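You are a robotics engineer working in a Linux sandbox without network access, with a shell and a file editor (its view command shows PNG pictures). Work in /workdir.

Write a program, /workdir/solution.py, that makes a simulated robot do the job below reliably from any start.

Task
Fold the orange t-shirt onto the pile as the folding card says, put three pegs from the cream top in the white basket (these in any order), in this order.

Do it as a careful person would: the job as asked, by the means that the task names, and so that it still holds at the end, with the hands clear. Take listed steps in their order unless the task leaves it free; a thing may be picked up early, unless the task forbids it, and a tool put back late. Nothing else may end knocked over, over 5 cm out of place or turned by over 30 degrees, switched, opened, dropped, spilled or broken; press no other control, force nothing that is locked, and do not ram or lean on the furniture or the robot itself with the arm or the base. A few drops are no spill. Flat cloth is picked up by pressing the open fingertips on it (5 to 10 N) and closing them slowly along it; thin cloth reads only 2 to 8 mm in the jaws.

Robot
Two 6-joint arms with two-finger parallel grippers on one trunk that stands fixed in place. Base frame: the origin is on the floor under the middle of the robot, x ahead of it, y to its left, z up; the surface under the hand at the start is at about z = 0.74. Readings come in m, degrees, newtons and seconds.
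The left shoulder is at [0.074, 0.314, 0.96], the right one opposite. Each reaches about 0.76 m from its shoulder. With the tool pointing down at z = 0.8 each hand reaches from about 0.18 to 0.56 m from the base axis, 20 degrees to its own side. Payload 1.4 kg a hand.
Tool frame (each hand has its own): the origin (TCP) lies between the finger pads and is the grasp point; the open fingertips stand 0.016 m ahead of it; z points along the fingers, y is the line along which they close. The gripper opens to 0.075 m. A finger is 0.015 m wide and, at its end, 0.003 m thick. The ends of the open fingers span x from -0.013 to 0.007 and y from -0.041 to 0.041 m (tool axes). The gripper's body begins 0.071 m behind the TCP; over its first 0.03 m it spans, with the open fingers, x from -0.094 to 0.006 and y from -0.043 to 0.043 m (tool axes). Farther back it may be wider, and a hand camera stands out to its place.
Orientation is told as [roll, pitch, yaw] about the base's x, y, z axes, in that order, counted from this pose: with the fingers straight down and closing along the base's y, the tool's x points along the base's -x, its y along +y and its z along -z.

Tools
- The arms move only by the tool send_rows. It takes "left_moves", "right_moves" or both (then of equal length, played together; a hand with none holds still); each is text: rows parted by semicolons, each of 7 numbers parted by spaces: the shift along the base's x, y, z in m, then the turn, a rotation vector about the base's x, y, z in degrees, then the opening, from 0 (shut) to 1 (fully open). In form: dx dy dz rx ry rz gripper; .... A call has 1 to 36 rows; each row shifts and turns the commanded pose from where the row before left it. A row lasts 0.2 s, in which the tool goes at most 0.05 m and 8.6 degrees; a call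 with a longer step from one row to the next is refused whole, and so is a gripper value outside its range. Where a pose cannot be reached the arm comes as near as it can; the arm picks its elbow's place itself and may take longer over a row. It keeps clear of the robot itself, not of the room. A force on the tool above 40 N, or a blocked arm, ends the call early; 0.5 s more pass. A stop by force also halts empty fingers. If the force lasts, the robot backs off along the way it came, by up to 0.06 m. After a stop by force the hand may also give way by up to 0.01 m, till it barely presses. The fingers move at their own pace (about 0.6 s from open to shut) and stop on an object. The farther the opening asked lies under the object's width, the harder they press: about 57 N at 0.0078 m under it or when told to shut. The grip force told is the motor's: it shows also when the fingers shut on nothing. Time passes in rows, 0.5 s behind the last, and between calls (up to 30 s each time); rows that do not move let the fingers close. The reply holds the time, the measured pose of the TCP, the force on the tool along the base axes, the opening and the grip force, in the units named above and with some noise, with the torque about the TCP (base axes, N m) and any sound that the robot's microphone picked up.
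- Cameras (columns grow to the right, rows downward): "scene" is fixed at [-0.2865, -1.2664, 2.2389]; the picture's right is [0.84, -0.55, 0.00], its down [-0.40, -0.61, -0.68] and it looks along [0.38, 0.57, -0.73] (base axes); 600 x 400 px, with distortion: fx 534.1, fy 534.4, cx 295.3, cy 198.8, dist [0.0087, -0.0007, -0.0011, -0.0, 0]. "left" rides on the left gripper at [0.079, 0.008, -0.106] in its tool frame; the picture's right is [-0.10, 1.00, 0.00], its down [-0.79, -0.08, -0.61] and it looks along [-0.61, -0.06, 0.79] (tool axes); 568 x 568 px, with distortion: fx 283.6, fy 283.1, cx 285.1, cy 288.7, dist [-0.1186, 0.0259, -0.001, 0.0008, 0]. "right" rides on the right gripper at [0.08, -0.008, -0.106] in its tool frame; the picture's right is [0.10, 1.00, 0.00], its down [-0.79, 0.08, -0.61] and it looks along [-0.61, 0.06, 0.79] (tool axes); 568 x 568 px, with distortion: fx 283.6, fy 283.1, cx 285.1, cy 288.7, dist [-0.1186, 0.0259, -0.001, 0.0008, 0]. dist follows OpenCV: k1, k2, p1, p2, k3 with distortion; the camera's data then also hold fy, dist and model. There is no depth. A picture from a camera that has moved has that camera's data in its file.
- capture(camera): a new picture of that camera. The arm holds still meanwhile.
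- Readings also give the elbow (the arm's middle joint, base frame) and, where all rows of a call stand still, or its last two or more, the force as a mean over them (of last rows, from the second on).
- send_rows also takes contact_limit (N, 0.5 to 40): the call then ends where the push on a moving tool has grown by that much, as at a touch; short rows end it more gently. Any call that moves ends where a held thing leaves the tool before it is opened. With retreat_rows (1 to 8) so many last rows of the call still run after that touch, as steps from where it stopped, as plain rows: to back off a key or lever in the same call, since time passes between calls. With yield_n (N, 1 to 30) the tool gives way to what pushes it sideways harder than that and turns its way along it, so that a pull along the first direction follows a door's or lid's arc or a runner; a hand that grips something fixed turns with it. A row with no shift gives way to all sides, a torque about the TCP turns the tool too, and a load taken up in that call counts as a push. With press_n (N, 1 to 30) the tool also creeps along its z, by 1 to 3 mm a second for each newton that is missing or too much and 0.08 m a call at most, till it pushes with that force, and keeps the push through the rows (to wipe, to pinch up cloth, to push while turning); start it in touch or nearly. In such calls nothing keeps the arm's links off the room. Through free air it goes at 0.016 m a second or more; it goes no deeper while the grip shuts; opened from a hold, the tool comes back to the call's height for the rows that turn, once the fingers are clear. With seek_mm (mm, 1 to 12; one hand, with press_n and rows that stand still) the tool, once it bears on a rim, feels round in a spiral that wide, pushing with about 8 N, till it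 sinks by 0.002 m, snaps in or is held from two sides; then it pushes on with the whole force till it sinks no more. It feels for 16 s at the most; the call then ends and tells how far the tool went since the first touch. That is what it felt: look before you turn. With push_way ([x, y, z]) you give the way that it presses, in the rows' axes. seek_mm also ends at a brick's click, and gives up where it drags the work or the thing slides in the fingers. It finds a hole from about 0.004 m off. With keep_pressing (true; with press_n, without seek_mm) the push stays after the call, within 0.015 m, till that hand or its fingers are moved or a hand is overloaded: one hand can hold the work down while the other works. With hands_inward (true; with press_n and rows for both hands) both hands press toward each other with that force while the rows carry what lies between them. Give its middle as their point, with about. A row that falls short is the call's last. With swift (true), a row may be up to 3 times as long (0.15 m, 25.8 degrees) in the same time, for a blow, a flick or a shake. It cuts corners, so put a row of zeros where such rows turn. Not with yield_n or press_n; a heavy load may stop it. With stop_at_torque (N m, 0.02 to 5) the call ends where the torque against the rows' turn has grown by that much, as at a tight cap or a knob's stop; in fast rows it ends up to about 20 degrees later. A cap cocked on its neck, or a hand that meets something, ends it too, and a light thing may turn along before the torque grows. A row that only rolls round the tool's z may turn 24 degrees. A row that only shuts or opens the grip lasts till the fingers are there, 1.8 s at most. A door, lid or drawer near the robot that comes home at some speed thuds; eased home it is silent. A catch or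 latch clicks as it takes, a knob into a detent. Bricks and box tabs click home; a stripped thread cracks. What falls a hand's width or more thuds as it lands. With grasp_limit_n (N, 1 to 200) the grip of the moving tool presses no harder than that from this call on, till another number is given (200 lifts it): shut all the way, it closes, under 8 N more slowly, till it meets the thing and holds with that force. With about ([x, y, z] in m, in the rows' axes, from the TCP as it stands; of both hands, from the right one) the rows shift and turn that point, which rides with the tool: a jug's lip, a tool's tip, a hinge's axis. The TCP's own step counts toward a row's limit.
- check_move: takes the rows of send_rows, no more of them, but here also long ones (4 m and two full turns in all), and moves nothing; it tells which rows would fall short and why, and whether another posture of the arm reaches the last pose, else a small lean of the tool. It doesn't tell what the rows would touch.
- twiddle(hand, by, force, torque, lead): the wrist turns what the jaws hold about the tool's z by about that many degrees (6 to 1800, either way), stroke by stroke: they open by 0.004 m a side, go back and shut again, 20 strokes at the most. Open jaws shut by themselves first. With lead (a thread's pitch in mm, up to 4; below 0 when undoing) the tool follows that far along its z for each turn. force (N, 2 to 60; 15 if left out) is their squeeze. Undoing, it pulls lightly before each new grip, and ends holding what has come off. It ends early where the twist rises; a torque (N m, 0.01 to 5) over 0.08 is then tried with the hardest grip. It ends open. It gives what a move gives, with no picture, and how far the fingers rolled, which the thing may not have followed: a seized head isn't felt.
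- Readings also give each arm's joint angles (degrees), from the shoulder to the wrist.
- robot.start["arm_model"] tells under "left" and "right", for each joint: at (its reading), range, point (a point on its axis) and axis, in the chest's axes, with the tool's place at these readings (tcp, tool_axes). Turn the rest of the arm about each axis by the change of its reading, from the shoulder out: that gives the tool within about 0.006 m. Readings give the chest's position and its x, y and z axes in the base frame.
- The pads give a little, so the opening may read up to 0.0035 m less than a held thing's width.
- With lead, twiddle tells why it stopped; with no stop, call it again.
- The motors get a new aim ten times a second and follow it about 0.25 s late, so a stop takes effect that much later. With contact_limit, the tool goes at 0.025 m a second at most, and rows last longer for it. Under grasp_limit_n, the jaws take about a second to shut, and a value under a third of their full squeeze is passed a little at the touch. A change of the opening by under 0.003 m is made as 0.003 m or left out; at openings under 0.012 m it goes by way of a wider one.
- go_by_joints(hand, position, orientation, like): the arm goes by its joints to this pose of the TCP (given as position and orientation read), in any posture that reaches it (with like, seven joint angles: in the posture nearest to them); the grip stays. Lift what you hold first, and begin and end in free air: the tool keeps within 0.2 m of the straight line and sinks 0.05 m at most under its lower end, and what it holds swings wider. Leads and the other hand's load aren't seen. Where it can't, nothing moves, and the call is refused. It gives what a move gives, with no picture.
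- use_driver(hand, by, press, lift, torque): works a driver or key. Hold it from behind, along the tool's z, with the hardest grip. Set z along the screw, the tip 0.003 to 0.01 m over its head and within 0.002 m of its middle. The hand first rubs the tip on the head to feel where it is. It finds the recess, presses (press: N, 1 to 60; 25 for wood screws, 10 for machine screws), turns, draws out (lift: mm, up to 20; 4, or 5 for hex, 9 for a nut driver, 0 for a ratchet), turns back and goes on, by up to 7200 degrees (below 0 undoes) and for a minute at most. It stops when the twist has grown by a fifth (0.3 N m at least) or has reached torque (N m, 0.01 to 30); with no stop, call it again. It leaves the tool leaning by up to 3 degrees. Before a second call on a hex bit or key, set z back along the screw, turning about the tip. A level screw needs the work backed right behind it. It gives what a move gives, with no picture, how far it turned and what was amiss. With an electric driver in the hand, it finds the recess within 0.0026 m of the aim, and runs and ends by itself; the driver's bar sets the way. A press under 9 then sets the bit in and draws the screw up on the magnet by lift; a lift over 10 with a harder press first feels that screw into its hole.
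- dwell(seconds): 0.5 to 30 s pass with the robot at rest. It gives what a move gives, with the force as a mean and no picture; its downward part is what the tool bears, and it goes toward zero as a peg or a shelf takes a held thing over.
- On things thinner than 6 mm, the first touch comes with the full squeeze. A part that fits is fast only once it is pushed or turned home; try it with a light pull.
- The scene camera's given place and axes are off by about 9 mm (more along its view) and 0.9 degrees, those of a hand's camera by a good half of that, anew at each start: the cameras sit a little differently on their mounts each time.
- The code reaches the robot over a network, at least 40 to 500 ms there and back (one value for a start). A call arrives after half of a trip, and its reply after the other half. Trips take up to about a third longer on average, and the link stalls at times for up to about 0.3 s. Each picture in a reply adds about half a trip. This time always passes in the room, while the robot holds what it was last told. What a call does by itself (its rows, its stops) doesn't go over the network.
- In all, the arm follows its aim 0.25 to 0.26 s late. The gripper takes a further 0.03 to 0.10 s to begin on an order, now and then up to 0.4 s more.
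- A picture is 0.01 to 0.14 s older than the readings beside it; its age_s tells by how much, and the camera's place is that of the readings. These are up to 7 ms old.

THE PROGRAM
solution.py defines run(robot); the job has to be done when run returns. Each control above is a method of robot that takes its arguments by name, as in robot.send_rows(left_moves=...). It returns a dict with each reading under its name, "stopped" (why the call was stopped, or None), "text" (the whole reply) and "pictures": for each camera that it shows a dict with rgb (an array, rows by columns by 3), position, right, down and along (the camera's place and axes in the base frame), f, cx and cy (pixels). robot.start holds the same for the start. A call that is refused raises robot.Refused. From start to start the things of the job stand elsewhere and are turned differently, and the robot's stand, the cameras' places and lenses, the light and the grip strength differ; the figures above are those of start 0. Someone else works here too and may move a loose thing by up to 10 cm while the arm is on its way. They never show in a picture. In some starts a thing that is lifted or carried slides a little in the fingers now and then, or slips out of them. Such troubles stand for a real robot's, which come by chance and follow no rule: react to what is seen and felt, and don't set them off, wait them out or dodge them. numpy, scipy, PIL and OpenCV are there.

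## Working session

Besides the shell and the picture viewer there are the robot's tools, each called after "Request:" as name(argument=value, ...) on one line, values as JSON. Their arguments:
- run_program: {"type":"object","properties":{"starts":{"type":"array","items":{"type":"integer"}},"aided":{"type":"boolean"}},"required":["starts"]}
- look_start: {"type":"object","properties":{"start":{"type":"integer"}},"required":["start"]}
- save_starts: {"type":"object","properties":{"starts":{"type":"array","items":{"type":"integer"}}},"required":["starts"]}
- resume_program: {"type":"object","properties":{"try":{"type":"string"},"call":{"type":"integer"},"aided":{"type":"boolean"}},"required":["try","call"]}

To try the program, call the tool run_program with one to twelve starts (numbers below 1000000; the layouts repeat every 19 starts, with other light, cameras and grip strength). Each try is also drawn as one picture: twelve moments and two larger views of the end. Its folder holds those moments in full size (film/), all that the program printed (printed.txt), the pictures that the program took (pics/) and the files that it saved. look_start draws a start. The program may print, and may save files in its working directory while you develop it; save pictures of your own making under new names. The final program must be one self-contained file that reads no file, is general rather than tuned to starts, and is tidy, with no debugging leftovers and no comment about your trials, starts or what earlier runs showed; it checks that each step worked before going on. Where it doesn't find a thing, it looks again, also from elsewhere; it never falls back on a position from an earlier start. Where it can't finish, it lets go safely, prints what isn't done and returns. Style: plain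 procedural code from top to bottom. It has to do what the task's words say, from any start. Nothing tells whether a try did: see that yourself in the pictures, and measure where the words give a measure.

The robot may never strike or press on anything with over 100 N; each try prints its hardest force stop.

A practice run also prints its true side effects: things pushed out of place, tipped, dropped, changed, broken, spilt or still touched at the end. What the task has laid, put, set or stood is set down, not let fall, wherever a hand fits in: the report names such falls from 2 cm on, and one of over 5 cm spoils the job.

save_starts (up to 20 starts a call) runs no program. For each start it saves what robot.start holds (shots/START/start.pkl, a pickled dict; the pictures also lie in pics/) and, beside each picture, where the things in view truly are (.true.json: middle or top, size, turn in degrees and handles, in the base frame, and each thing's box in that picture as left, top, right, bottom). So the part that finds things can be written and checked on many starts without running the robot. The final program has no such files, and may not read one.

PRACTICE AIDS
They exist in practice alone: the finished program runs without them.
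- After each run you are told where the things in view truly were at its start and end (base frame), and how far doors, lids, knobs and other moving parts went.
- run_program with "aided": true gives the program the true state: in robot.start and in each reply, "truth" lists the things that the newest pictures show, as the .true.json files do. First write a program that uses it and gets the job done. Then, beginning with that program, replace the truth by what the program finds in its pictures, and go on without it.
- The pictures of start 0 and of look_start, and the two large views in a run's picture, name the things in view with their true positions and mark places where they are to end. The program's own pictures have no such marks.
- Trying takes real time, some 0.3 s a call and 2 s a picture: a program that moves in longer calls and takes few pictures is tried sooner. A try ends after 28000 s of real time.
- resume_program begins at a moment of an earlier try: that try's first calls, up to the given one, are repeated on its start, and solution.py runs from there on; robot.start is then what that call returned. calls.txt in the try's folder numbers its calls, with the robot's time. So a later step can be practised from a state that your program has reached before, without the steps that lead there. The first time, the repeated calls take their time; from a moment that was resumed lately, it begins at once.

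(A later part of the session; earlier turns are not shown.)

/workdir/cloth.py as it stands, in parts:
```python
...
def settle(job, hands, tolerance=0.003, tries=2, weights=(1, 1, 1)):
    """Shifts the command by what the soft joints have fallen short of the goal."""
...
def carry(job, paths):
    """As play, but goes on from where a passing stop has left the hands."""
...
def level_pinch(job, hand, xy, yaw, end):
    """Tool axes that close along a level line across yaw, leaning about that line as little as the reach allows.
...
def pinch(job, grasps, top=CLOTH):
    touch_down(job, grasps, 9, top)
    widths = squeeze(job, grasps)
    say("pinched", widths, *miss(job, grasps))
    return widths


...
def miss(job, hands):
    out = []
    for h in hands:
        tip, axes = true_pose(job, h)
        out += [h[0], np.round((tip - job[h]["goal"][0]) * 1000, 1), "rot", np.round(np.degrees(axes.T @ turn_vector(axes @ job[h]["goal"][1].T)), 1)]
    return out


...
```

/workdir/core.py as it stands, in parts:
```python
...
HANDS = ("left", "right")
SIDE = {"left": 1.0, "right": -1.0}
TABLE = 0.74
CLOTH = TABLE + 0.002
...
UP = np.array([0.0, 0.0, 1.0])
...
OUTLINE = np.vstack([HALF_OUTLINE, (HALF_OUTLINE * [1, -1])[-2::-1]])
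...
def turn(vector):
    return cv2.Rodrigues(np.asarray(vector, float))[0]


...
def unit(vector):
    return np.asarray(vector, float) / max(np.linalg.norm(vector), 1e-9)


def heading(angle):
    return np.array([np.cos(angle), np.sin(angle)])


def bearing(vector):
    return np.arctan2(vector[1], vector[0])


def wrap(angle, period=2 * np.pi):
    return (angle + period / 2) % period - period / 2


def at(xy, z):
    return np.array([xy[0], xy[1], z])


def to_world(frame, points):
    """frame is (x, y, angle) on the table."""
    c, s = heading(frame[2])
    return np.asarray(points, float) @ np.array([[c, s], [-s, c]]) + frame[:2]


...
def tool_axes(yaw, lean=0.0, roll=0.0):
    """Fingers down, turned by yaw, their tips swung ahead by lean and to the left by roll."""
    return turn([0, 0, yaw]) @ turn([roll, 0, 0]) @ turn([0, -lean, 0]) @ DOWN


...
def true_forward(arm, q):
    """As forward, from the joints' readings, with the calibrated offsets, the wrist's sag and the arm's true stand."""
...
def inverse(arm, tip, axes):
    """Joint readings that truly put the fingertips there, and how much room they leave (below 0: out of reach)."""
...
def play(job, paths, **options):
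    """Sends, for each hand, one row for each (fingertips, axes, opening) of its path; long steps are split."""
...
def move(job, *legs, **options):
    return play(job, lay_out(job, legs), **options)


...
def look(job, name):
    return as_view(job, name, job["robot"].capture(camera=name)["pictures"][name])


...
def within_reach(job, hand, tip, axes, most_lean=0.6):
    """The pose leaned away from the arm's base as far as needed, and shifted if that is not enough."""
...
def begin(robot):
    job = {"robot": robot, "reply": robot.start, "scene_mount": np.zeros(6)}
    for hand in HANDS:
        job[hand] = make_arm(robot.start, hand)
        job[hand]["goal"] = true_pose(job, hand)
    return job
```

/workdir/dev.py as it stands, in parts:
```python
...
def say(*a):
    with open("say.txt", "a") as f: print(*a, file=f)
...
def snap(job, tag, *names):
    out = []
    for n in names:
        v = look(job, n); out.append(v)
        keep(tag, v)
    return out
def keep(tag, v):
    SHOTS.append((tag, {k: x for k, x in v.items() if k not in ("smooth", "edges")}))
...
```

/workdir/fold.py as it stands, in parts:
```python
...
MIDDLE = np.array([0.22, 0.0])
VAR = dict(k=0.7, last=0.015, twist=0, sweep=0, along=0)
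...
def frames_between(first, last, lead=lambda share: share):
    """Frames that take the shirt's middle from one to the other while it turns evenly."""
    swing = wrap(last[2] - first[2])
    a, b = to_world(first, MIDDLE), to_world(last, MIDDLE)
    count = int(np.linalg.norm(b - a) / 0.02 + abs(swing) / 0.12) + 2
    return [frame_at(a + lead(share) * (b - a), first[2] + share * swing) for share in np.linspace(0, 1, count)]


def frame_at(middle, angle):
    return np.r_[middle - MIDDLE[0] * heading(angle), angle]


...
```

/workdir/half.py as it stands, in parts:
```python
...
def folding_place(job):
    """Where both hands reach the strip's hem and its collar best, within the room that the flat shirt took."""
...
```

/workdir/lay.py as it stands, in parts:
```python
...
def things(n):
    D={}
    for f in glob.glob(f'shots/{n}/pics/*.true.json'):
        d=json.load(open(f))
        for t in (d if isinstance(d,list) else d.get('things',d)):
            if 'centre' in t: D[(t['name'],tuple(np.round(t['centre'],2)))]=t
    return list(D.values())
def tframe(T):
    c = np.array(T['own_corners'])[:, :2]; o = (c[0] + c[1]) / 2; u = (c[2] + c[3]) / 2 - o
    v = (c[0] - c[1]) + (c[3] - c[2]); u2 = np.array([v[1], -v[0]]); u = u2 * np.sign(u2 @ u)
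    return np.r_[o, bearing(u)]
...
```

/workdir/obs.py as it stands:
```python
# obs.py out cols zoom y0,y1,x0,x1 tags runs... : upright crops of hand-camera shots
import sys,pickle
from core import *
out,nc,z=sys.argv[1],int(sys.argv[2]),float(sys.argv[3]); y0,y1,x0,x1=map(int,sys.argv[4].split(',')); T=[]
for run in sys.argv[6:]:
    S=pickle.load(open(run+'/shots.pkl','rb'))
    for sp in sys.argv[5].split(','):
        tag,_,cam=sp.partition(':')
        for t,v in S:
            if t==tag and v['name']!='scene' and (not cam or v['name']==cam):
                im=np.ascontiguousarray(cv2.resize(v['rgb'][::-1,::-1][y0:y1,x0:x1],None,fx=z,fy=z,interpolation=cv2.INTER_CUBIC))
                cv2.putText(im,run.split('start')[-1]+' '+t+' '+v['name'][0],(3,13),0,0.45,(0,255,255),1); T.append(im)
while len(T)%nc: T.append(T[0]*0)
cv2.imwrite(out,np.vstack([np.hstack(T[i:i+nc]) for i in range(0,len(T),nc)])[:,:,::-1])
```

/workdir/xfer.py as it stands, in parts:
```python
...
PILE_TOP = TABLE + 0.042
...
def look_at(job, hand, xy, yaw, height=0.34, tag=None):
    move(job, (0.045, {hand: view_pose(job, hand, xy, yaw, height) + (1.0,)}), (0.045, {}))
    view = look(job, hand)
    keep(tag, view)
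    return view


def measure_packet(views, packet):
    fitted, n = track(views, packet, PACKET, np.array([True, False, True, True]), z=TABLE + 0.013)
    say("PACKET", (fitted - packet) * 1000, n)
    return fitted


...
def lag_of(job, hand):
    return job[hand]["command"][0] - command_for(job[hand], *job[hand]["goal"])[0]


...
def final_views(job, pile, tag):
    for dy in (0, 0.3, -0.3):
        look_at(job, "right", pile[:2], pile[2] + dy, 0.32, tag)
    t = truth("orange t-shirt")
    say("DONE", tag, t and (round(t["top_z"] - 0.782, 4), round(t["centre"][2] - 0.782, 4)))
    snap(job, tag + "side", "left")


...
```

View /workdir/v/a.png

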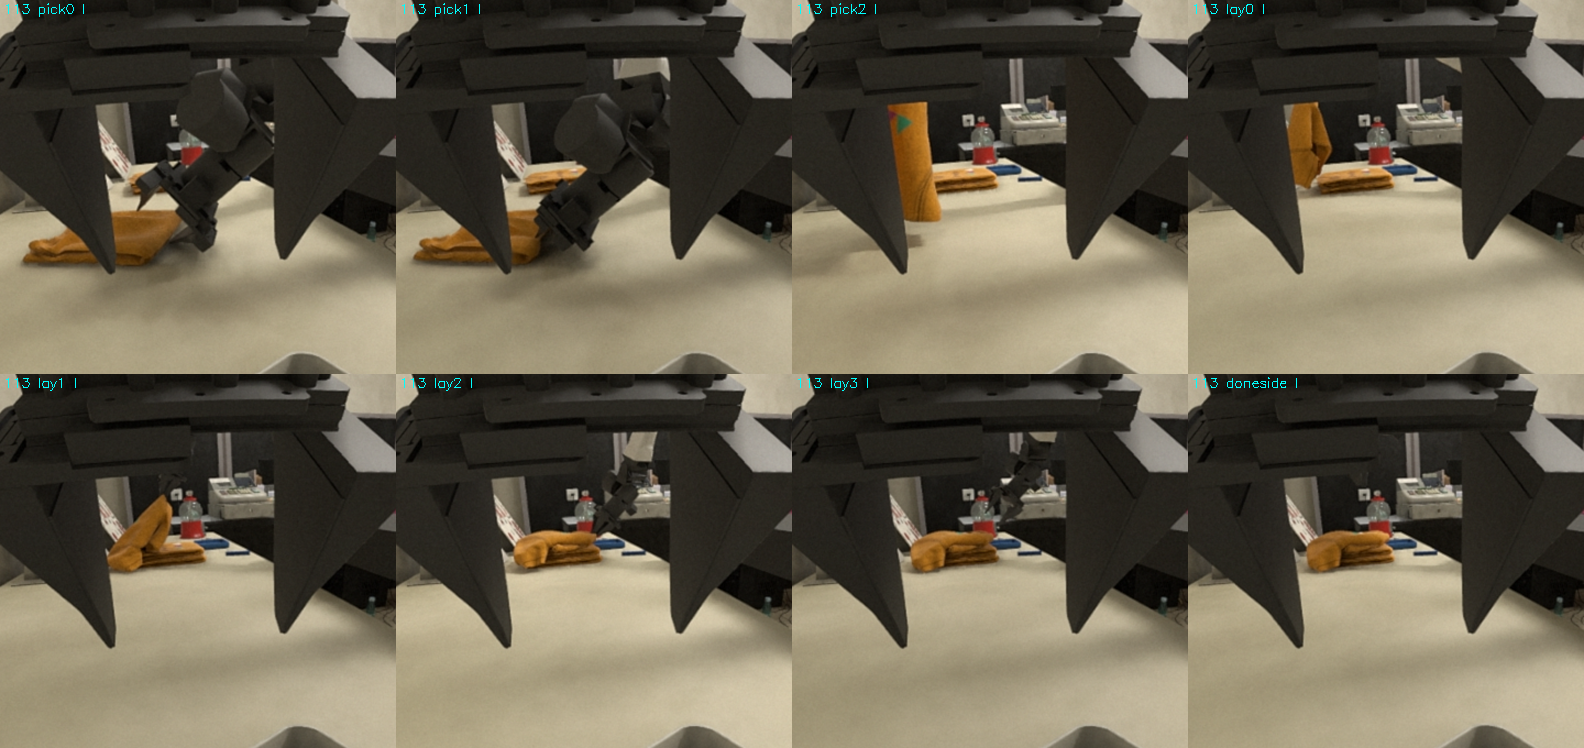

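View /workdir/v/b.png

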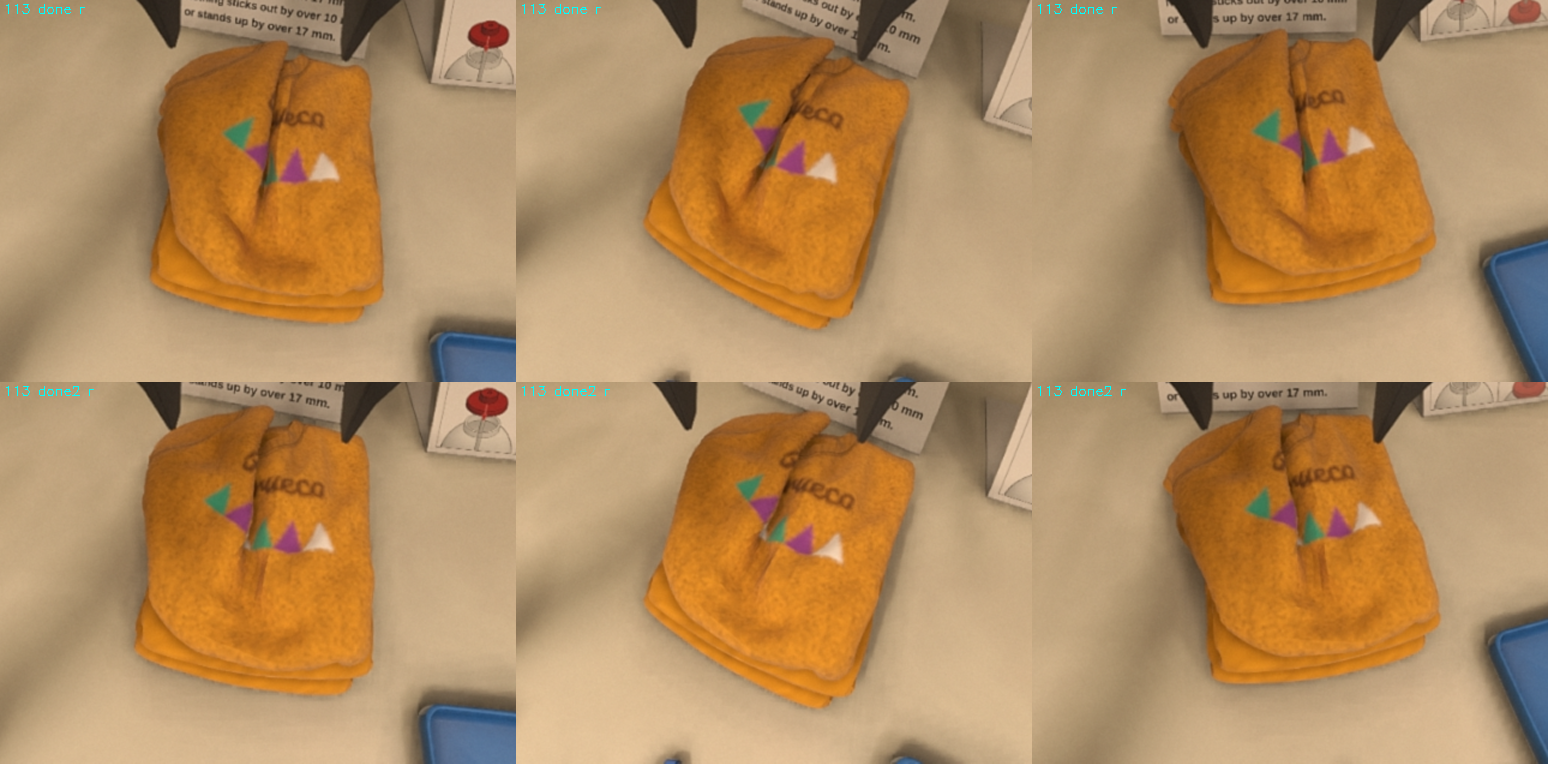

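```bash
cd /workdir; python3 obs.py v/a.png 4 1.1 130,420,110,470 half1,half2,half3,half4 runs/011_start56 runs/011_start6 runs/011_start16 runs/011_start18
```

```text
(no output)
```

View /workdir/v/a.png

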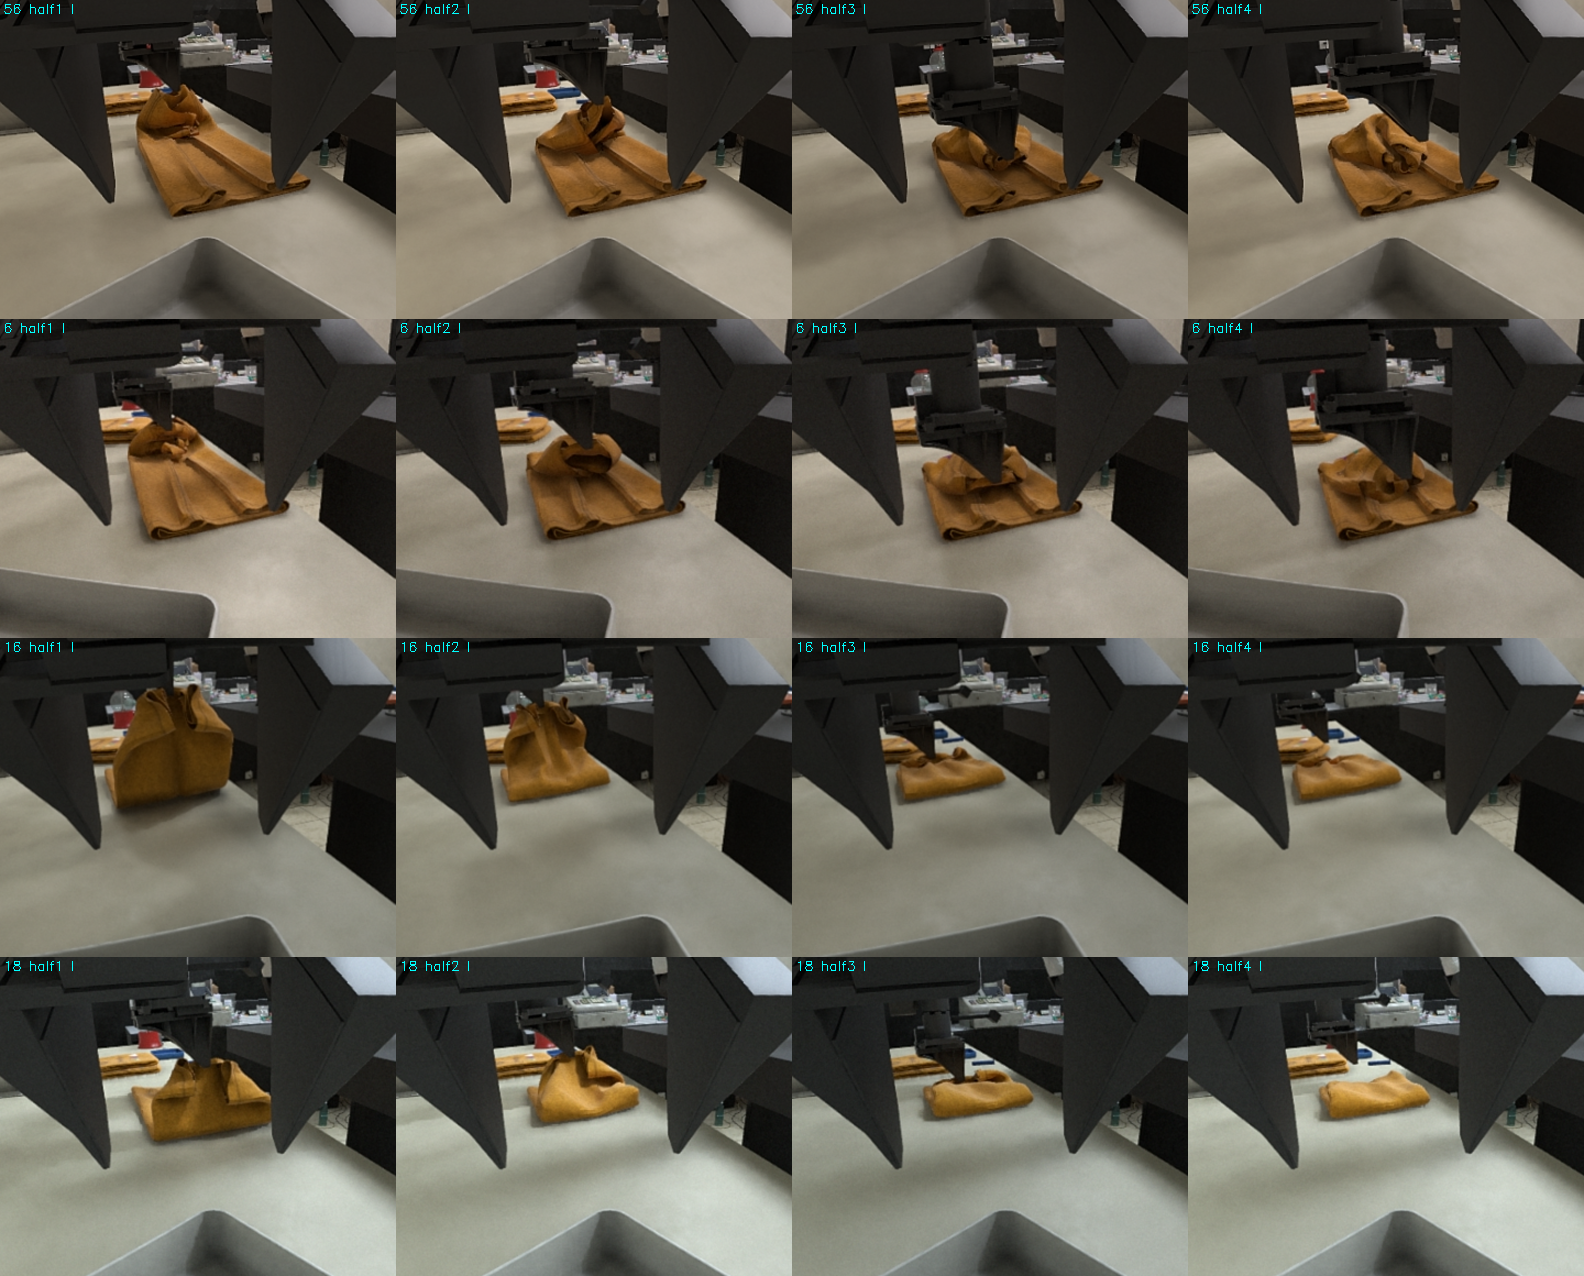

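```bash
cd /workdir; cat > tow.py <<'EOF'


def tow(job, packet, pile):
    hand, axle, opening = "right", 0.17, VAR["open"]
    centre = np.array([0.12, 0.0])
    edge = np.array(VAR["edge"])
    way = unit(edge - centre)
    spot = edge - way * (opening / 2 - 0.005)
    goal = np.r_[to_world(pile, [-0.113, 0]), pile[2]]
    first, last = packet[2] + bearing(way), pile[2] + bearing(way)
    lean, axes = level_pinch(job, hand, to_world(packet, spot), first + np.pi / 2, to_world(goal, spot))
    yaw = bearing(axes[:, 1]) - np.pi / 2
    say("tow pinch", lean, yaw)
    pinch(job, {hand: (to_world(packet, spot), axes, opening)}, CLOTH + 0.004)
    snap(job, "pick0", "left")
    a, b = to_world(packet, spot - axle * way), to_world(goal, spot - axle * way)
    reach = np.linalg.norm(b - a) * 0.4
    points = [a, a + reach * heading(first), b - reach * heading(last), b]
    path = []
    for s in np.linspace(0, 1, 26)[1:]:
        p = [(1 - s) * x + s * y for x, y in zip(points, points[1:])]
        p = [(1 - s) * x + s * y for x, y in zip(p, p[1:])]
        direction = unit(p[1] - p[0])
        xy = (1 - s) * p[0] + s * p[1] + axle * direction
        left = np.linalg.norm(xy - to_world(goal, spot))
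        z = min(TABLE + 0.01 + 0.6 * s, PILE_TOP + VAR["lift"])
        path.append(within_reach(job, hand, at(xy, z), tool_axes(yaw + wrap(bearing(direction) - first)), 0.9) + (0.0,))
    for i, tag in ((slice(0, 10), "pick1"), (slice(10, 15), "pick2"), (slice(15, 20), "lay0"), (slice(20, None), "lay1")):
        carry(job, {hand: path[i]})
        snap(job, tag, "left")
        keep(tag, look(job, "right"))
    xy, axes = path[-1][0][:2], tool_axes(yaw + wrap(last - first))
    onward = heading(last)
    carry(job, {hand: [within_reach(job, hand, at(xy + d * onward, PILE_TOP + z), axes, 0.9) + (0.0,)
                       for d, z in ((-0.01, 0.7 * VAR["lift"]), (-0.018, 0.4 * VAR["lift"]), (-0.015, 0.014), (-0.005, 0.008), (0.004, 0.006))]})
    settle(job, [hand], tries=1)
    say("laid", *miss(job, [hand]))
    snap(job, "lay2", "left")
    lag = lag_of(job, hand)
    tip, axes = job[hand]["goal"]
    play(job, {hand: [(tip + lag + at(d * onward, z), axes, g) for d, z, g in ((0, 0.002, 0.2), (0.002, 0.004, 0.4), (0.004, 0.006, 0.55), (0.008, 0.008, 0.55), (0.014, 0.02, 0.55), (0.016, 0.06, 0.55))]})
    snap(job, "lay3", "left")
EOF
cat > e12.py <<'EOF'


def observer(job, xy):
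    move(job, (0.045, {"left": within_reach(job, "left", np.array([xy[0], xy[1] + 0.2, 0.9]), tool_axes(-1.62, 0.3)) + (1.0,)}))


VARIANTS = [dict(edge=[0.115, -0.092], open=0.04, lift=0.05),
            dict(edge=[0.004, -0.088], open=0.045, lift=0.035)]


def run(robot):
    n, job, extra = pickle.load(open("/workdir/runs/013_start113/mark_half.pkl", "rb"))
    job.update(robot=robot, reply=robot.start)
    VAR.update(VARIANTS[(int(os.getcwd().split("/")[-1][:3]) - 15) % len(VARIANTS)])
    say("variant", VAR)
    packet, pile = extra["shirt"], job["pile"]
    observer(job, packet[:2])
    packet = measure_packet([look_at(job, "right", to_world(packet, [0.09, 0]), packet[2], tag="packet")], packet)
    tow(job, packet, pile)
    final_views(job, pile, "done")
EOF
cat core.py cloth.py fold.py half.py xfer.py tow.py e12.py dev.py > solution.py
```

```text
(no output)
```

Request:
resume_program(try="013_start113", call=71, aided=true)

```text
start 113: the program ran to its end; ended at 152 s after 32 calls; force stops 0; side effects: none; picture: runs/015_start113/film.png
truly, at the start (base frame, m): orange t-shirt middle [0.465, -0.142, 0.742], its own corners (two of the hem, then the upper outer ends) [[0.314, 0.101, 0.742], [0.647, 0.078, 0.742], [0.708, -0.273, 0.743], [0.205, -0.239, 0.743]], the middle of its top edge [0.451, -0.344, 0.742], 100% lying open; peg middle [0.423, 0.54, 0.746], turned 53.0 degrees; white basket top [0.458, 0.337, 0.744], turned -64.0 degrees; peg middle [0.237, 0.428, 0.746], turned 135.0 degrees; peg middle [0.235, -0.567, 0.746], turned 168.0 degrees; folded orange t-shirt middle [0.453, -0.576, 0.771], turned -89.0 degrees; folded orange t-shirt middle [0.451, -0.573, 0.75], turned -91.0 degrees; white basket middle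 [0.458, 0.337, 0.765], turned -64.0 degrees; blue scrap tray middle [0.28, -0.76, 0.751], turned -90.0 degrees
truly, at the end (base frame, m): orange t-shirt middle [0.439, -0.583, 0.794], its own corners (two of the hem, then the upper outer ends) [[0.534, -0.614, 0.807], [0.542, -0.53, 0.797], [0.472, -0.616, 0.792], [0.448, -0.587, 0.793]], the middle of its top edge [0.55, -0.59, 0.785], 27% lying open; peg middle [0.423, 0.54, 0.746], turned 53.0 degrees; white basket top [0.458, 0.337, 0.744], turned -64.0 degrees; peg middle [0.237, 0.428, 0.746], turned 135.0 degrees; peg middle [0.235, -0.567, 0.746], turned 168.0 degrees; folded orange t-shirt middle [0.457, -0.591, 0.771], turned -86.0 degrees; folded orange t-shirt middle [0.457, -0.584, 0.75], turned -89.0 degrees; white basket middle [0.458, 0.337, 0.765], turned -64.0 degrees; blue scrap tray middle [0.28, -0.76, 0.751], turned -90.0 degrees; folding card middle [0.731, -0.561, 0.881], turned -98.0 degrees; new wheel middle [0.265, -0.895, 0.75], turned -90.0 degrees
```

Request:
resume_program(try="013_start113", call=71, aided=true)

```text
start 113: the program ran to its end; ended at 160 s after 33 calls; force stops 0; side effects: none; picture: runs/016_start113/film.png
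truly, at the start (base frame, m): orange t-shirt middle [0.465, -0.142, 0.742], its own corners (two of the hem, then the upper outer ends) [[0.314, 0.101, 0.742], [0.647, 0.078, 0.742], [0.708, -0.273, 0.743], [0.205, -0.239, 0.743]], the middle of its top edge [0.451, -0.344, 0.742], 100% lying open; peg middle [0.423, 0.54, 0.746], turned 53.0 degrees; white basket top [0.458, 0.337, 0.744], turned -64.0 degrees; peg middle [0.237, 0.428, 0.746], turned 135.0 degrees; peg middle [0.235, -0.567, 0.746], turned 168.0 degrees; folded orange t-shirt middle [0.453, -0.576, 0.771], turned -89.0 degrees; folded orange t-shirt middle [0.451, -0.573, 0.75], turned -91.0 degrees; white basket middle [0.458, 0.337, 0.765], turned -64.0 degrees; blue scrap tray middle [0.28, -0.76, 0.751], turned -90.0 degrees
truly, at the end (base frame, m): orange t-shirt middle [0.434, -0.601, 0.791], its own corners (two of the hem, then the upper outer ends) [[0.522, -0.643, 0.793], [0.537, -0.55, 0.785], [0.466, -0.633, 0.791], [0.449, -0.599, 0.793]], the middle of its top edge [0.534, -0.61, 0.75], 26% lying open; peg middle [0.423, 0.54, 0.746], turned 53.0 degrees; white basket top [0.458, 0.337, 0.744], turned -64.0 degrees; peg middle [0.237, 0.428, 0.746], turned 135.0 degrees; peg middle [0.235, -0.567, 0.746], turned 168.0 degrees; folded orange t-shirt middle [0.395, -0.607, 0.771], turned -111.0 degrees; folded orange t-shirt middle [0.419, -0.598, 0.75], turned -103.0 degrees; white basket middle [0.458, 0.337, 0.765], turned -64.0 degrees; blue scrap tray middle [0.28, -0.76, 0.751], turned -90.0 degrees; folding card middle [0.731, -0.561, 0.881], turned -98.0 degrees; new wheel middle [0.265, -0.895, 0.75], turned -90.0 degrees
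```

```bash
cd /workdir; for d in runs/015* runs/016*; do cut -c1-200 $d/say.txt | grep -v "^  #"; grep "^  #" $d/say.txt | tail -1 | cut -c1-50; done; python3 obs.py v/a.png 4 1.1 130,420,110,470 pick0:left,pick1:left,pick2:left,lay0:left,lay1:left,lay2,lay3,doneside runs/015* runs/016*;  python3 obs.py v/b.png 4 0.9 230,568,70,500 packet,done runs/015* runs/016*
```

```text
variant {'k': 0.7, 'last': 0.015, 'twist': 0, 'sweep': 0, 'along': 0, 'edge': [0.115, -0.092], 'open': 0.04, 'lift': 0.05}
PACKET [ 2.1217 -1.5869 -1.1702] 142
tow pinch 0.04 -0.3947049371224405
above r [-5.4 10.3  8.9] rot [-0.5 -0.6 -1.4]
bear {'right': -0.5}
down r [ 0.2  4.7 -4.9] rot [-1.6  0.  -1.9]
pinched {'right': 0.0052} r [ 6.   8.8 -5. ] rot [-3.1 -0.4 -2. ]
laid r [12.8 -8.2 18.7] rot [ 0.9 -2.3 -1.2]
DONE done (0.042, 0.012)
  #30 send_rows [] t=152.1 wall=389 stop=None | r 
variant {'k': 0.7, 'last': 0.015, 'twist': 0, 'sweep': 0, 'along': 0, 'edge': [0.004, -0.088], 'open': 0.045, 'lift': 0.035}
PACKET [ 3.4762 -0.8822  0.2863] 143
tow pinch 0.0 -1.2607548126832833
above r [-5.5 10.3  3.6] rot [-1.1 -0.4 -2.9]
bear {'right': -3.6999999999999993}
bear {'right': -1.0}
down r [ 1.9  7.2 -6.2] rot [-2.3  1.8 -2.1]
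pinched {'right': 0.007} r [11.9 10.9 -5.2] rot [-4.5  1.9 -2.2]
laid r [-1.9 -1.8  5.4] rot [-1.8 -0.6 -2.1]
DONE done (0.039, 0.009)
  #31 send_rows [] t=159.6 wall=540 stop=None | r 
```

View /workdir/v/a.png

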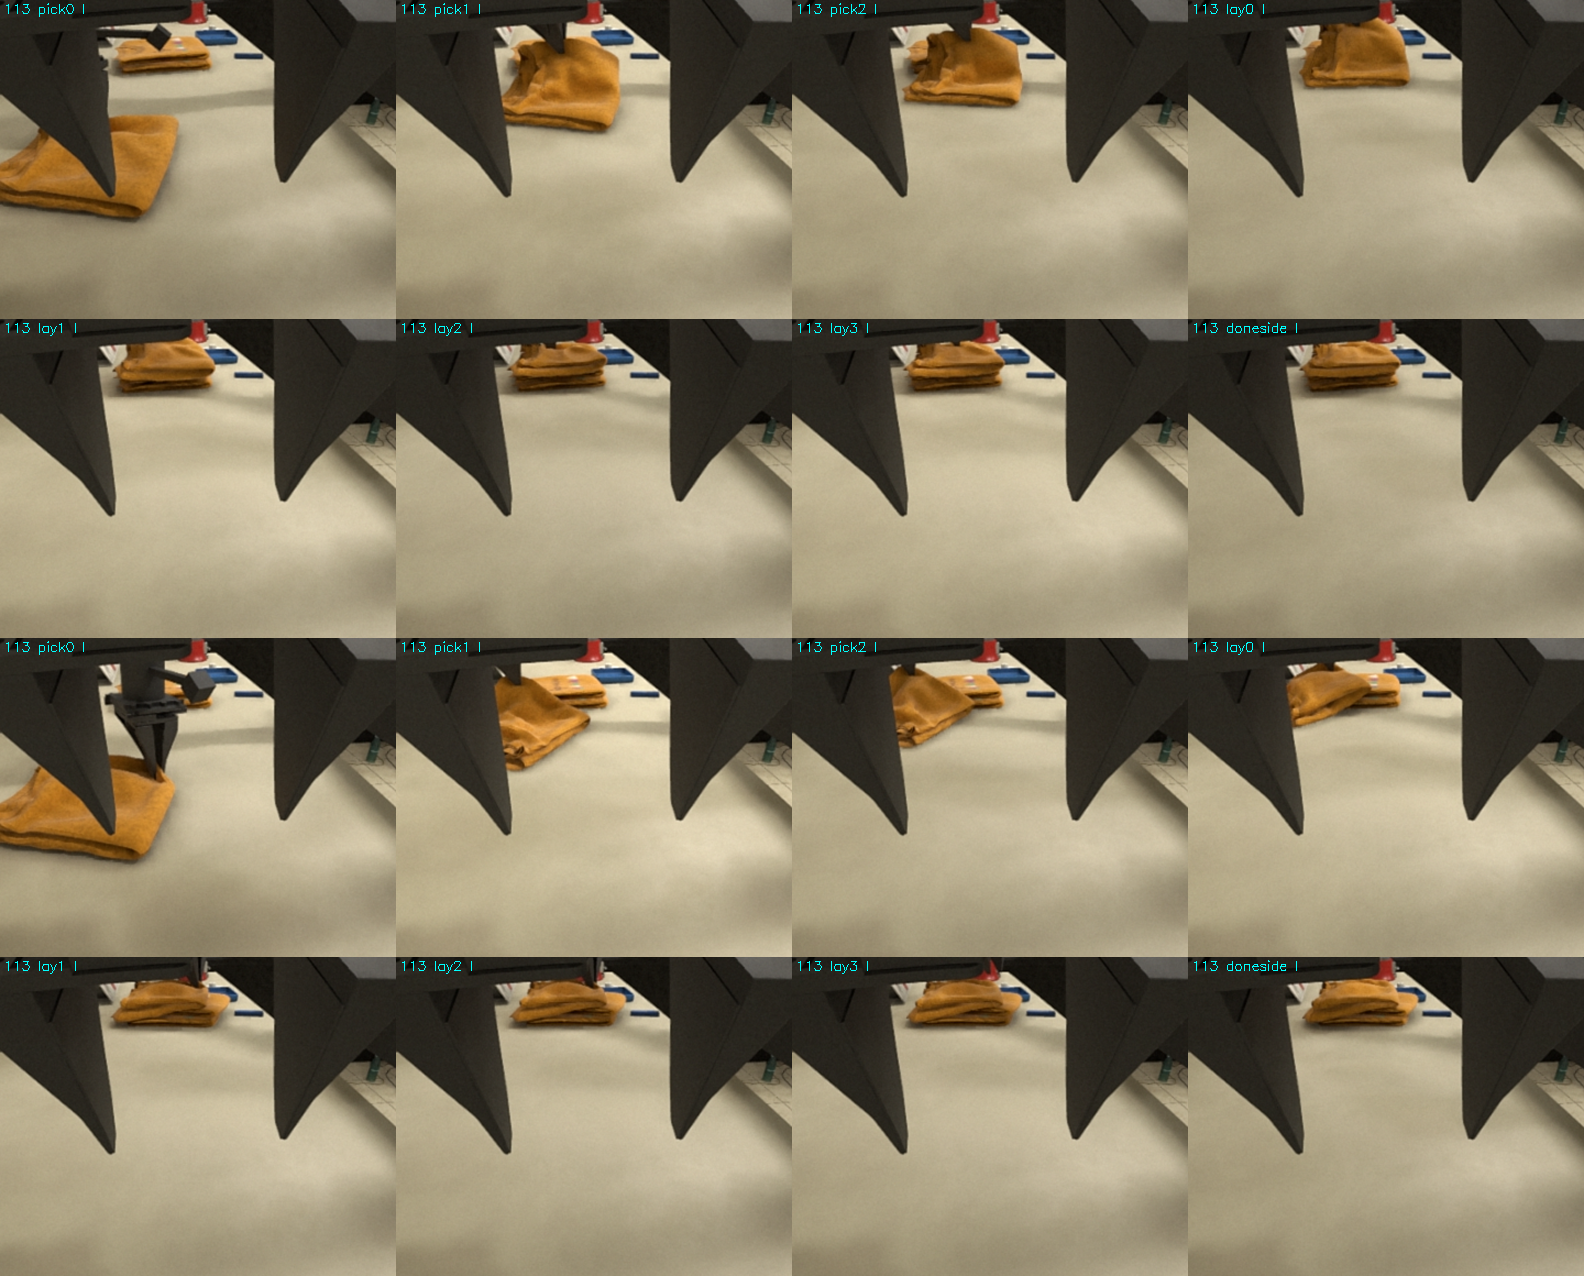

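View /workdir/v/b.png

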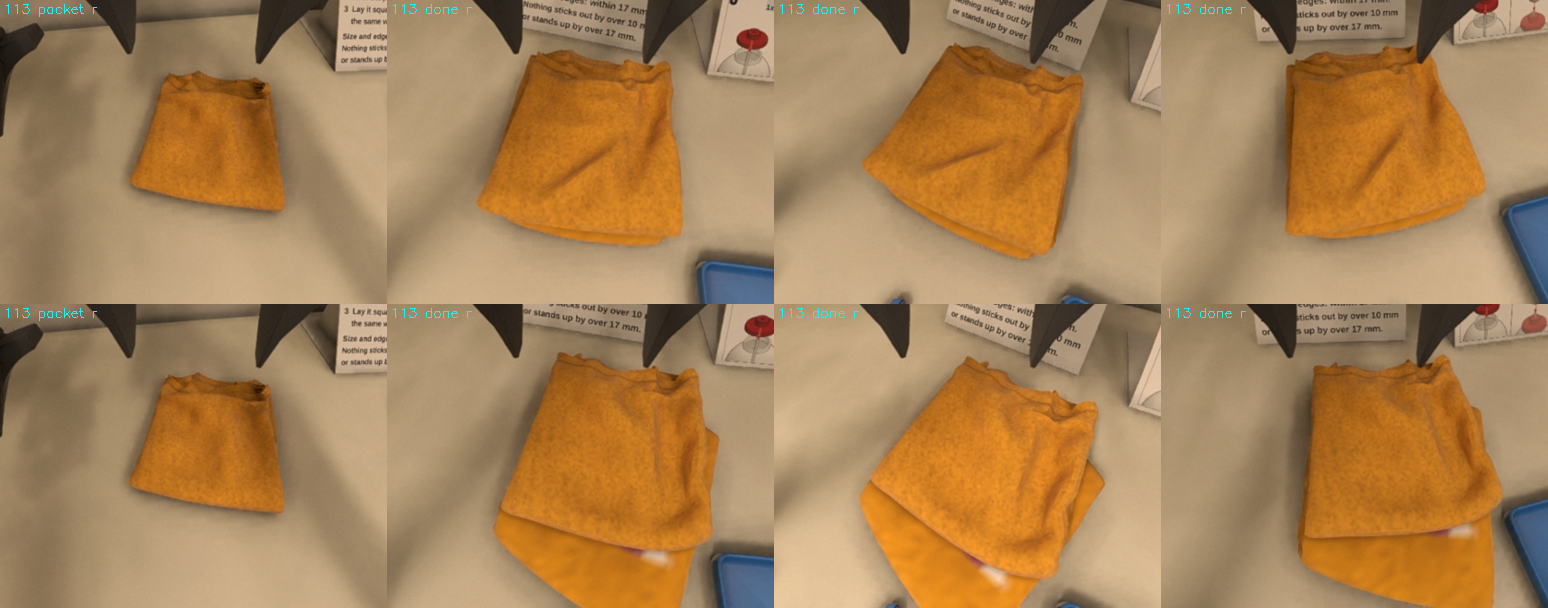

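```bash
cd /workdir
cat > t5.py <<'EOF'
import pickle,os,sys
exec(open('core.py').read()+open('cloth.py').read()+open('fold.py').read()+open('half.py').read())
from lay import things,tframe
say=lambda *a:None
def bones(arm,tip,axes):
    tcp,tool,P,D=true_forward(arm,inverse(arm,tip,axes)[0])
    w=tcp-0.166*tool[:,2]
    chain=[P[2],P[3],w,tcp-0.08*tool[:,2]]
    return np.vstack([np.linspace(a,b,6) for a,b in zip(chain,chain[1:])]+[tcp+tool@[0.06,0,-0.106],tcp+tool@[-0.06,0,-0.09]])
def arm_gap(job,poses):
    a,b=(bones(job[h],*poses[h]) for h in HANDS)
    return np.linalg.norm(a[:,None]-b,axis=-1).min()
for rev in (0,1):
  for n in range(19):
    class R: start=pickle.load(open(f'shots/{n}/start.pkl','rb'))
    job=begin(R); shirt=[tframe(t) for t in things(n) if 'own_corners' in t][0]
    job['first']=shirt; job['edge']=to_world(shirt,OUTLINE)[:,0].min()-0.02
    home=to_world(shirt,MIDDLE)
    strip=frame_at(np.array([max(job['edge']+.092,.31)+.01,home[1]]),np.sign(np.sin(shirt[2]))*np.pi/2+rev*np.pi)
    goal=folding_place(job)
    near,far=("right","left") if np.sin(strip[2])>0 else ("left","right")
    swing=wrap(goal[2]-strip[2]); F=frames_between(strip,goal,lambda s:np.sin(s*np.pi/2)); out=[]
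    for (un,uf,v,lean) in ((.06,.28,0,0),(.06,.28,.06,0),(.06,.28,.06,.35),(.08,.26,.06,.4),(.1,.3,.06,.4),(.06,.33,.06,.4)):
        spots={near:[un,SIDE[near]*v],far:[uf,SIDE[far]*v]}
        yaws={h:np.mean([bearing(to_world(f,spots[h])-job[h]['base']) for f in (strip,goal)])-swing/2 for h in HANDS}
        g=1;short=0
        for f in F[::2]+F[-1:]:
            P={}
            for h in HANDS:
                xy=to_world(f,spots[h]); o=at(unit(xy-job[h]['base']),0)
                P[h]=within_reach(job,h,at(xy,CLOTH),turn(lean*np.cross(o,UP))@tool_axes(yaws[h]+f[2]-strip[2]),.8-lean); short=max(short,np.linalg.norm(P[h][0][:2]-xy))
            g=min(g,arm_gap(job,P))
        out.append(f"{g:.3f}/{short*1000:3.0f}")
    print(rev,n,np.round(goal,2),round(np.degrees(swing)),*out)
EOF
python3 t5.py
```

```text
0 0 [ 0.23 -0.01  0.  ] -90 0.084/  0 0.174/ 12 0.198/ 32 0.171/ 34 0.189/ 36 0.239/ 36
0 1 [ 0.24 -0.18  0.15] -81 0.128/  0 0.191/ 10 0.203/ 26 0.168/ 26 0.189/ 30 0.257/ 30
0 2 [ 0.23 -0.21  0.  ] -90 0.124/  0 0.194/ 22 0.202/ 24 0.166/ 24 0.186/ 26 0.253/ 28
0 3 [ 0.23  0.   -0.  ] 90 0.080/  0 0.168/ 12 0.193/ 34 0.171/ 36 0.186/ 38 0.238/ 40
0 4 [ 0.23  0.01 -0.  ] -90 0.079/  0 0.166/ 12 0.192/ 36 0.170/ 38 0.186/ 40 0.236/ 42
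0 5 [ 0.24 -0.2   0.15] 99 0.072/  0 0.108/  0 0.190/ 28 0.166/ 36 0.180/ 30 0.213/ 24
0 6 [0.26 0.   0.  ] 90 0.074/  0 0.166/  0 0.203/ 14 0.174/ 16 0.192/ 18 0.253/ 18
0 7 [ 0.3  -0.17  0.15] 99 0.064/  0 0.104/  0 0.193/  0 0.168/  0 0.188/  0 0.206/  0
0 8 [ 0.23  0.   -0.  ] 90 0.080/  0 0.168/ 12 0.193/ 34 0.171/ 36 0.186/ 38 0.236/ 40
0 9 [ 0.23 -0.2   0.  ] 90 0.100/  0 0.139/  0 0.196/ 22 0.176/ 30 0.185/ 22 0.228/ 16
0 10 [ 0.26 -0.19  0.15] -81 0.129/  0 0.200/  0 0.210/  8 0.174/ 10 0.194/ 12 0.260/ 12
0 11 [ 0.25 -0.   -0.  ] -90 0.074/  0 0.167/  0 0.202/ 14 0.173/ 16 0.191/ 18 0.251/ 18
0 12 [ 0.26 -0.13  0.15] -81 0.122/  0 0.185/  0 0.209/ 12 0.175/ 14 0.197/ 16 0.262/ 18
0 13 [ 0.24 -0.13  0.15] -81 0.124/  0 0.184/ 12 0.203/ 28 0.168/ 30 0.191/ 32 0.258/ 34
0 14 [ 0.29 -0.14  0.15] -81 0.123/  0 0.190/  0 0.215/  0 0.181/  0 0.202/  0 0.263/  0
0 15 [ 0.24 -0.18  0.15] 99 0.057/  0 0.111/  0 0.192/ 30 0.167/ 36 0.182/ 30 0.219/ 26
0 16 [ 0.26 -0.05  0.  ] 90 0.066/  0 0.156/  0 0.203/ 12 0.173/ 16 0.192/ 16 0.254/ 14
0 17 [ 0.25 -0.13  0.15] -81 0.123/  0 0.185/  2 0.206/ 20 0.172/ 20 0.194/ 22 0.260/ 24
0 18 [ 0.24 -0.12  0.15] 99 0.048/  0 0.124/  4 0.190/ 38 0.160/ 42 0.181/ 42 0.231/ 40
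1 0 [ 0.23 -0.01  0.  ] 90 0.079/  0 0.164/ 10 0.194/ 40 0.170/ 42 0.189/ 44 0.241/ 46
1 1 [ 0.24 -0.18  0.15] 99 0.059/  0 0.112/  0 0.193/ 34 0.162/ 38 0.183/ 36 0.218/ 32
1 2 [ 0.23 -0.21  0.  ] 90 0.108/  0 0.140/  0 0.194/ 20 0.174/ 28 0.183/ 20 0.227/ 12
1 3 [ 0.23  0.   -0.  ] -90 0.079/  0 0.167/ 12 0.193/ 36 0.170/ 38 0.187/ 40 0.237/ 42
1 4 [ 0.23  0.01 -0.  ] 90 0.081/  0 0.170/ 12 0.194/ 36 0.171/ 38 0.187/ 40 0.237/ 42
1 5 [ 0.24 -0.2   0.15] -81 0.131/  0 0.201/ 14 0.204/ 24 0.167/ 26 0.188/ 28 0.256/ 28
1 6 [0.26 0.   0.  ] -90 0.078/  0 0.171/  0 0.202/  6 0.175/  8 0.190/ 10 0.248/ 12
1 7 [ 0.3  -0.17  0.15] -81 0.121/  0 0.194/  0 0.217/  0 0.183/  0 0.203/  0 0.264/  0
1 8 [ 0.23  0.   -0.  ] -90 0.079/  0 0.167/ 12 0.193/ 36 0.170/ 38 0.187/ 42 0.237/ 42
1 9 [ 0.23 -0.2   0.  ] -90 0.123/  0 0.195/ 20 0.202/ 24 0.165/ 24 0.186/ 26 0.253/ 28
1 10 [ 0.26 -0.19  0.15] 99 0.066/  0 0.102/  0 0.192/ 10 0.170/ 16 0.182/ 12 0.211/  6
1 11 [ 0.25 -0.   -0.  ] 90 0.077/  0 0.170/  0 0.202/  8 0.175/ 10 0.190/ 12 0.248/ 14
1 12 [ 0.26 -0.13  0.15] 99 0.040/  0 0.119/  0 0.195/ 18 0.162/ 24 0.183/ 22 0.228/ 20
1 13 [ 0.24 -0.13  0.15] 99 0.043/  0 0.123/  4 0.193/ 38 0.160/ 42 0.181/ 40 0.230/ 40
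1 14 [ 0.29 -0.14  0.15] 99 0.052/  0 0.115/  0 0.201/  0 0.170/  0 0.191/  0 0.216/  0
1 15 [ 0.24 -0.18  0.15] -81 0.131/  0 0.197/ 14 0.202/ 24 0.166/ 26 0.187/ 28 0.254/ 30
1 16 [ 0.26 -0.05  0.  ] -90 0.090/  0 0.175/  0 0.209/  4 0.176/  6 0.196/  6 0.253/  8
1 17 [ 0.25 -0.13  0.15] 99 0.043/  0 0.121/  0 0.194/ 26 0.161/ 32 0.182/ 30 0.230/ 28
1 18 [ 0.24 -0.12  0.15] -81 0.122/  0 0.182/ 12 0.203/ 30 0.169/ 30 0.192/ 32 0.258/ 34
```

```bash
cd /workdir; python3 - <<'EOF'
s=open('t5.py').read()
s=s.replace("((.06,.28,0,0),(.06,.28,.06,0),(.06,.28,.06,.35),(.08,.26,.06,.4),(.1,.3,.06,.4),(.06,.33,.06,.4))","((.09,.33,.06,.3),(.1,.34,.06,.35),(.11,.34,.06,.4),(.12,.36,.06,.3),(.09,.35,.065,.25))")
s=s.replace("o=at(unit(xy-job[h]['base']),0)","o=np.array([0,-SIDE[h],0.])*(h==near)").replace(",.8-lean)",",.8)")
open('t5.py','w').write(s)
EOF
python3 t5.py
```

```text
0 0 [ 0.23 -0.01  0.  ] -90 0.203/ 12 0.204/ 12 0.200/ 12 0.199/ 12 0.220/ 16
0 1 [ 0.24 -0.18  0.15] -81 0.231/ 10 0.234/ 12 0.231/ 12 0.228/ 12 0.247/ 16
0 2 [ 0.23 -0.21  0.  ] -90 0.222/ 16 0.224/ 14 0.220/ 14 0.219/ 12 0.239/ 18
0 3 [ 0.23  0.   -0.  ] 90 0.203/ 10 0.204/ 10 0.199/ 10 0.198/ 10 0.219/ 16
0 4 [ 0.23  0.01 -0.  ] -90 0.203/ 10 0.205/ 10 0.200/ 10 0.200/ 10 0.221/ 14
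0 5 [ 0.24 -0.2   0.15] 99 0.171/  0 0.180/  0 0.190/  0 0.167/  0 0.169/  0
0 6 [0.26 0.   0.  ] 90 0.203/  0 0.205/  0 0.201/  0 0.201/  0 0.221/  0
0 7 [ 0.3  -0.17  0.15] 99 0.170/  0 0.179/  0 0.188/  0 0.168/  0 0.169/  0
0 8 [ 0.23  0.   -0.  ] 90 0.203/ 12 0.204/ 10 0.199/ 10 0.198/ 10 0.219/ 16
0 9 [ 0.23 -0.2   0.  ] 90 0.187/  0 0.198/  0 0.208/  0 0.186/  0 0.185/  0
0 10 [ 0.26 -0.19  0.15] -81 0.233/  0 0.235/  0 0.230/  0 0.230/  0 0.249/  0
0 11 [ 0.25 -0.   -0.  ] -90 0.203/  0 0.205/  0 0.200/  0 0.199/  0 0.219/  0
0 12 [ 0.26 -0.13  0.15] -81 0.221/  0 0.224/  0 0.221/  0 0.218/  0 0.238/  0
0 13 [ 0.24 -0.13  0.15] -81 0.220/ 12 0.223/ 12 0.220/ 12 0.217/ 12 0.237/ 16
0 14 [ 0.29 -0.14  0.15] -81 0.226/  0 0.229/  0 0.226/  0 0.223/  0 0.241/  0
0 15 [ 0.24 -0.18  0.15] 99 0.176/  0 0.186/  0 0.195/  0 0.174/  0 0.175/  0
0 16 [ 0.26 -0.05  0.  ] 90 0.211/  0 0.212/  0 0.207/  0 0.206/  0 0.225/  0
0 17 [ 0.25 -0.13  0.15] -81 0.221/  2 0.224/  2 0.221/  2 0.218/  2 0.237/  6
0 18 [ 0.24 -0.12  0.15] 99 0.190/  0 0.198/  0 0.201/  0 0.185/  0 0.191/  2
1 0 [ 0.23 -0.01  0.  ] 90 0.206/  8 0.209/  6 0.204/  6 0.204/  6 0.225/ 12
1 1 [ 0.24 -0.18  0.15] 99 0.174/  0 0.184/  0 0.193/  0 0.172/  0 0.173/  0
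1 2 [ 0.23 -0.21  0.  ] 90 0.183/  0 0.194/  0 0.205/  0 0.183/  0 0.182/  0
1 3 [ 0.23  0.   -0.  ] -90 0.203/ 10 0.204/ 10 0.199/ 10 0.199/ 10 0.220/ 14
1 4 [ 0.23  0.01 -0.  ] 90 0.202/ 12 0.204/ 10 0.199/ 10 0.198/ 10 0.219/ 16
1 5 [ 0.24 -0.2   0.15] -81 0.234/ 10 0.236/ 10 0.232/ 10 0.231/ 12 0.251/ 16
1 6 [0.26 0.   0.  ] -90 0.202/  0 0.204/  0 0.199/  0 0.197/  0 0.218/  0
1 7 [ 0.3  -0.17  0.15] -81 0.230/  0 0.233/  0 0.229/  0 0.227/  0 0.245/  0
1 8 [ 0.23  0.   -0.  ] -90 0.203/ 10 0.205/ 10 0.200/ 10 0.199/ 10 0.220/ 14
1 9 [ 0.23 -0.2   0.  ] -90 0.223/ 14 0.224/ 14 0.220/ 14 0.219/ 12 0.239/ 16
1 10 [ 0.26 -0.19  0.15] 99 0.170/  0 0.181/  0 0.191/  0 0.170/  0 0.168/  0
1 11 [ 0.25 -0.   -0.  ] 90 0.202/  0 0.203/  0 0.199/  0 0.196/  0 0.217/  0
1 12 [ 0.26 -0.13  0.15] 99 0.185/  0 0.194/  0 0.199/  0 0.181/  0 0.185/  0
1 13 [ 0.24 -0.13  0.15] 99 0.187/  0 0.197/  0 0.204/  0 0.183/  0 0.187/  0
1 14 [ 0.29 -0.14  0.15] 99 0.178/  0 0.188/  0 0.194/  0 0.177/  0 0.178/  0
1 15 [ 0.24 -0.18  0.15] -81 0.234/ 10 0.236/ 10 0.232/ 10 0.231/ 12 0.250/ 16
1 16 [ 0.26 -0.05  0.  ] -90 0.203/  0 0.205/  0 0.202/  0 0.199/  0 0.220/  0
1 17 [ 0.25 -0.13  0.15] 99 0.186/  0 0.195/  0 0.201/  0 0.182/  0 0.187/  0
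1 18 [ 0.24 -0.12  0.15] -81 0.219/ 12 0.222/ 12 0.218/ 12 0.216/ 12 0.235/ 16
```

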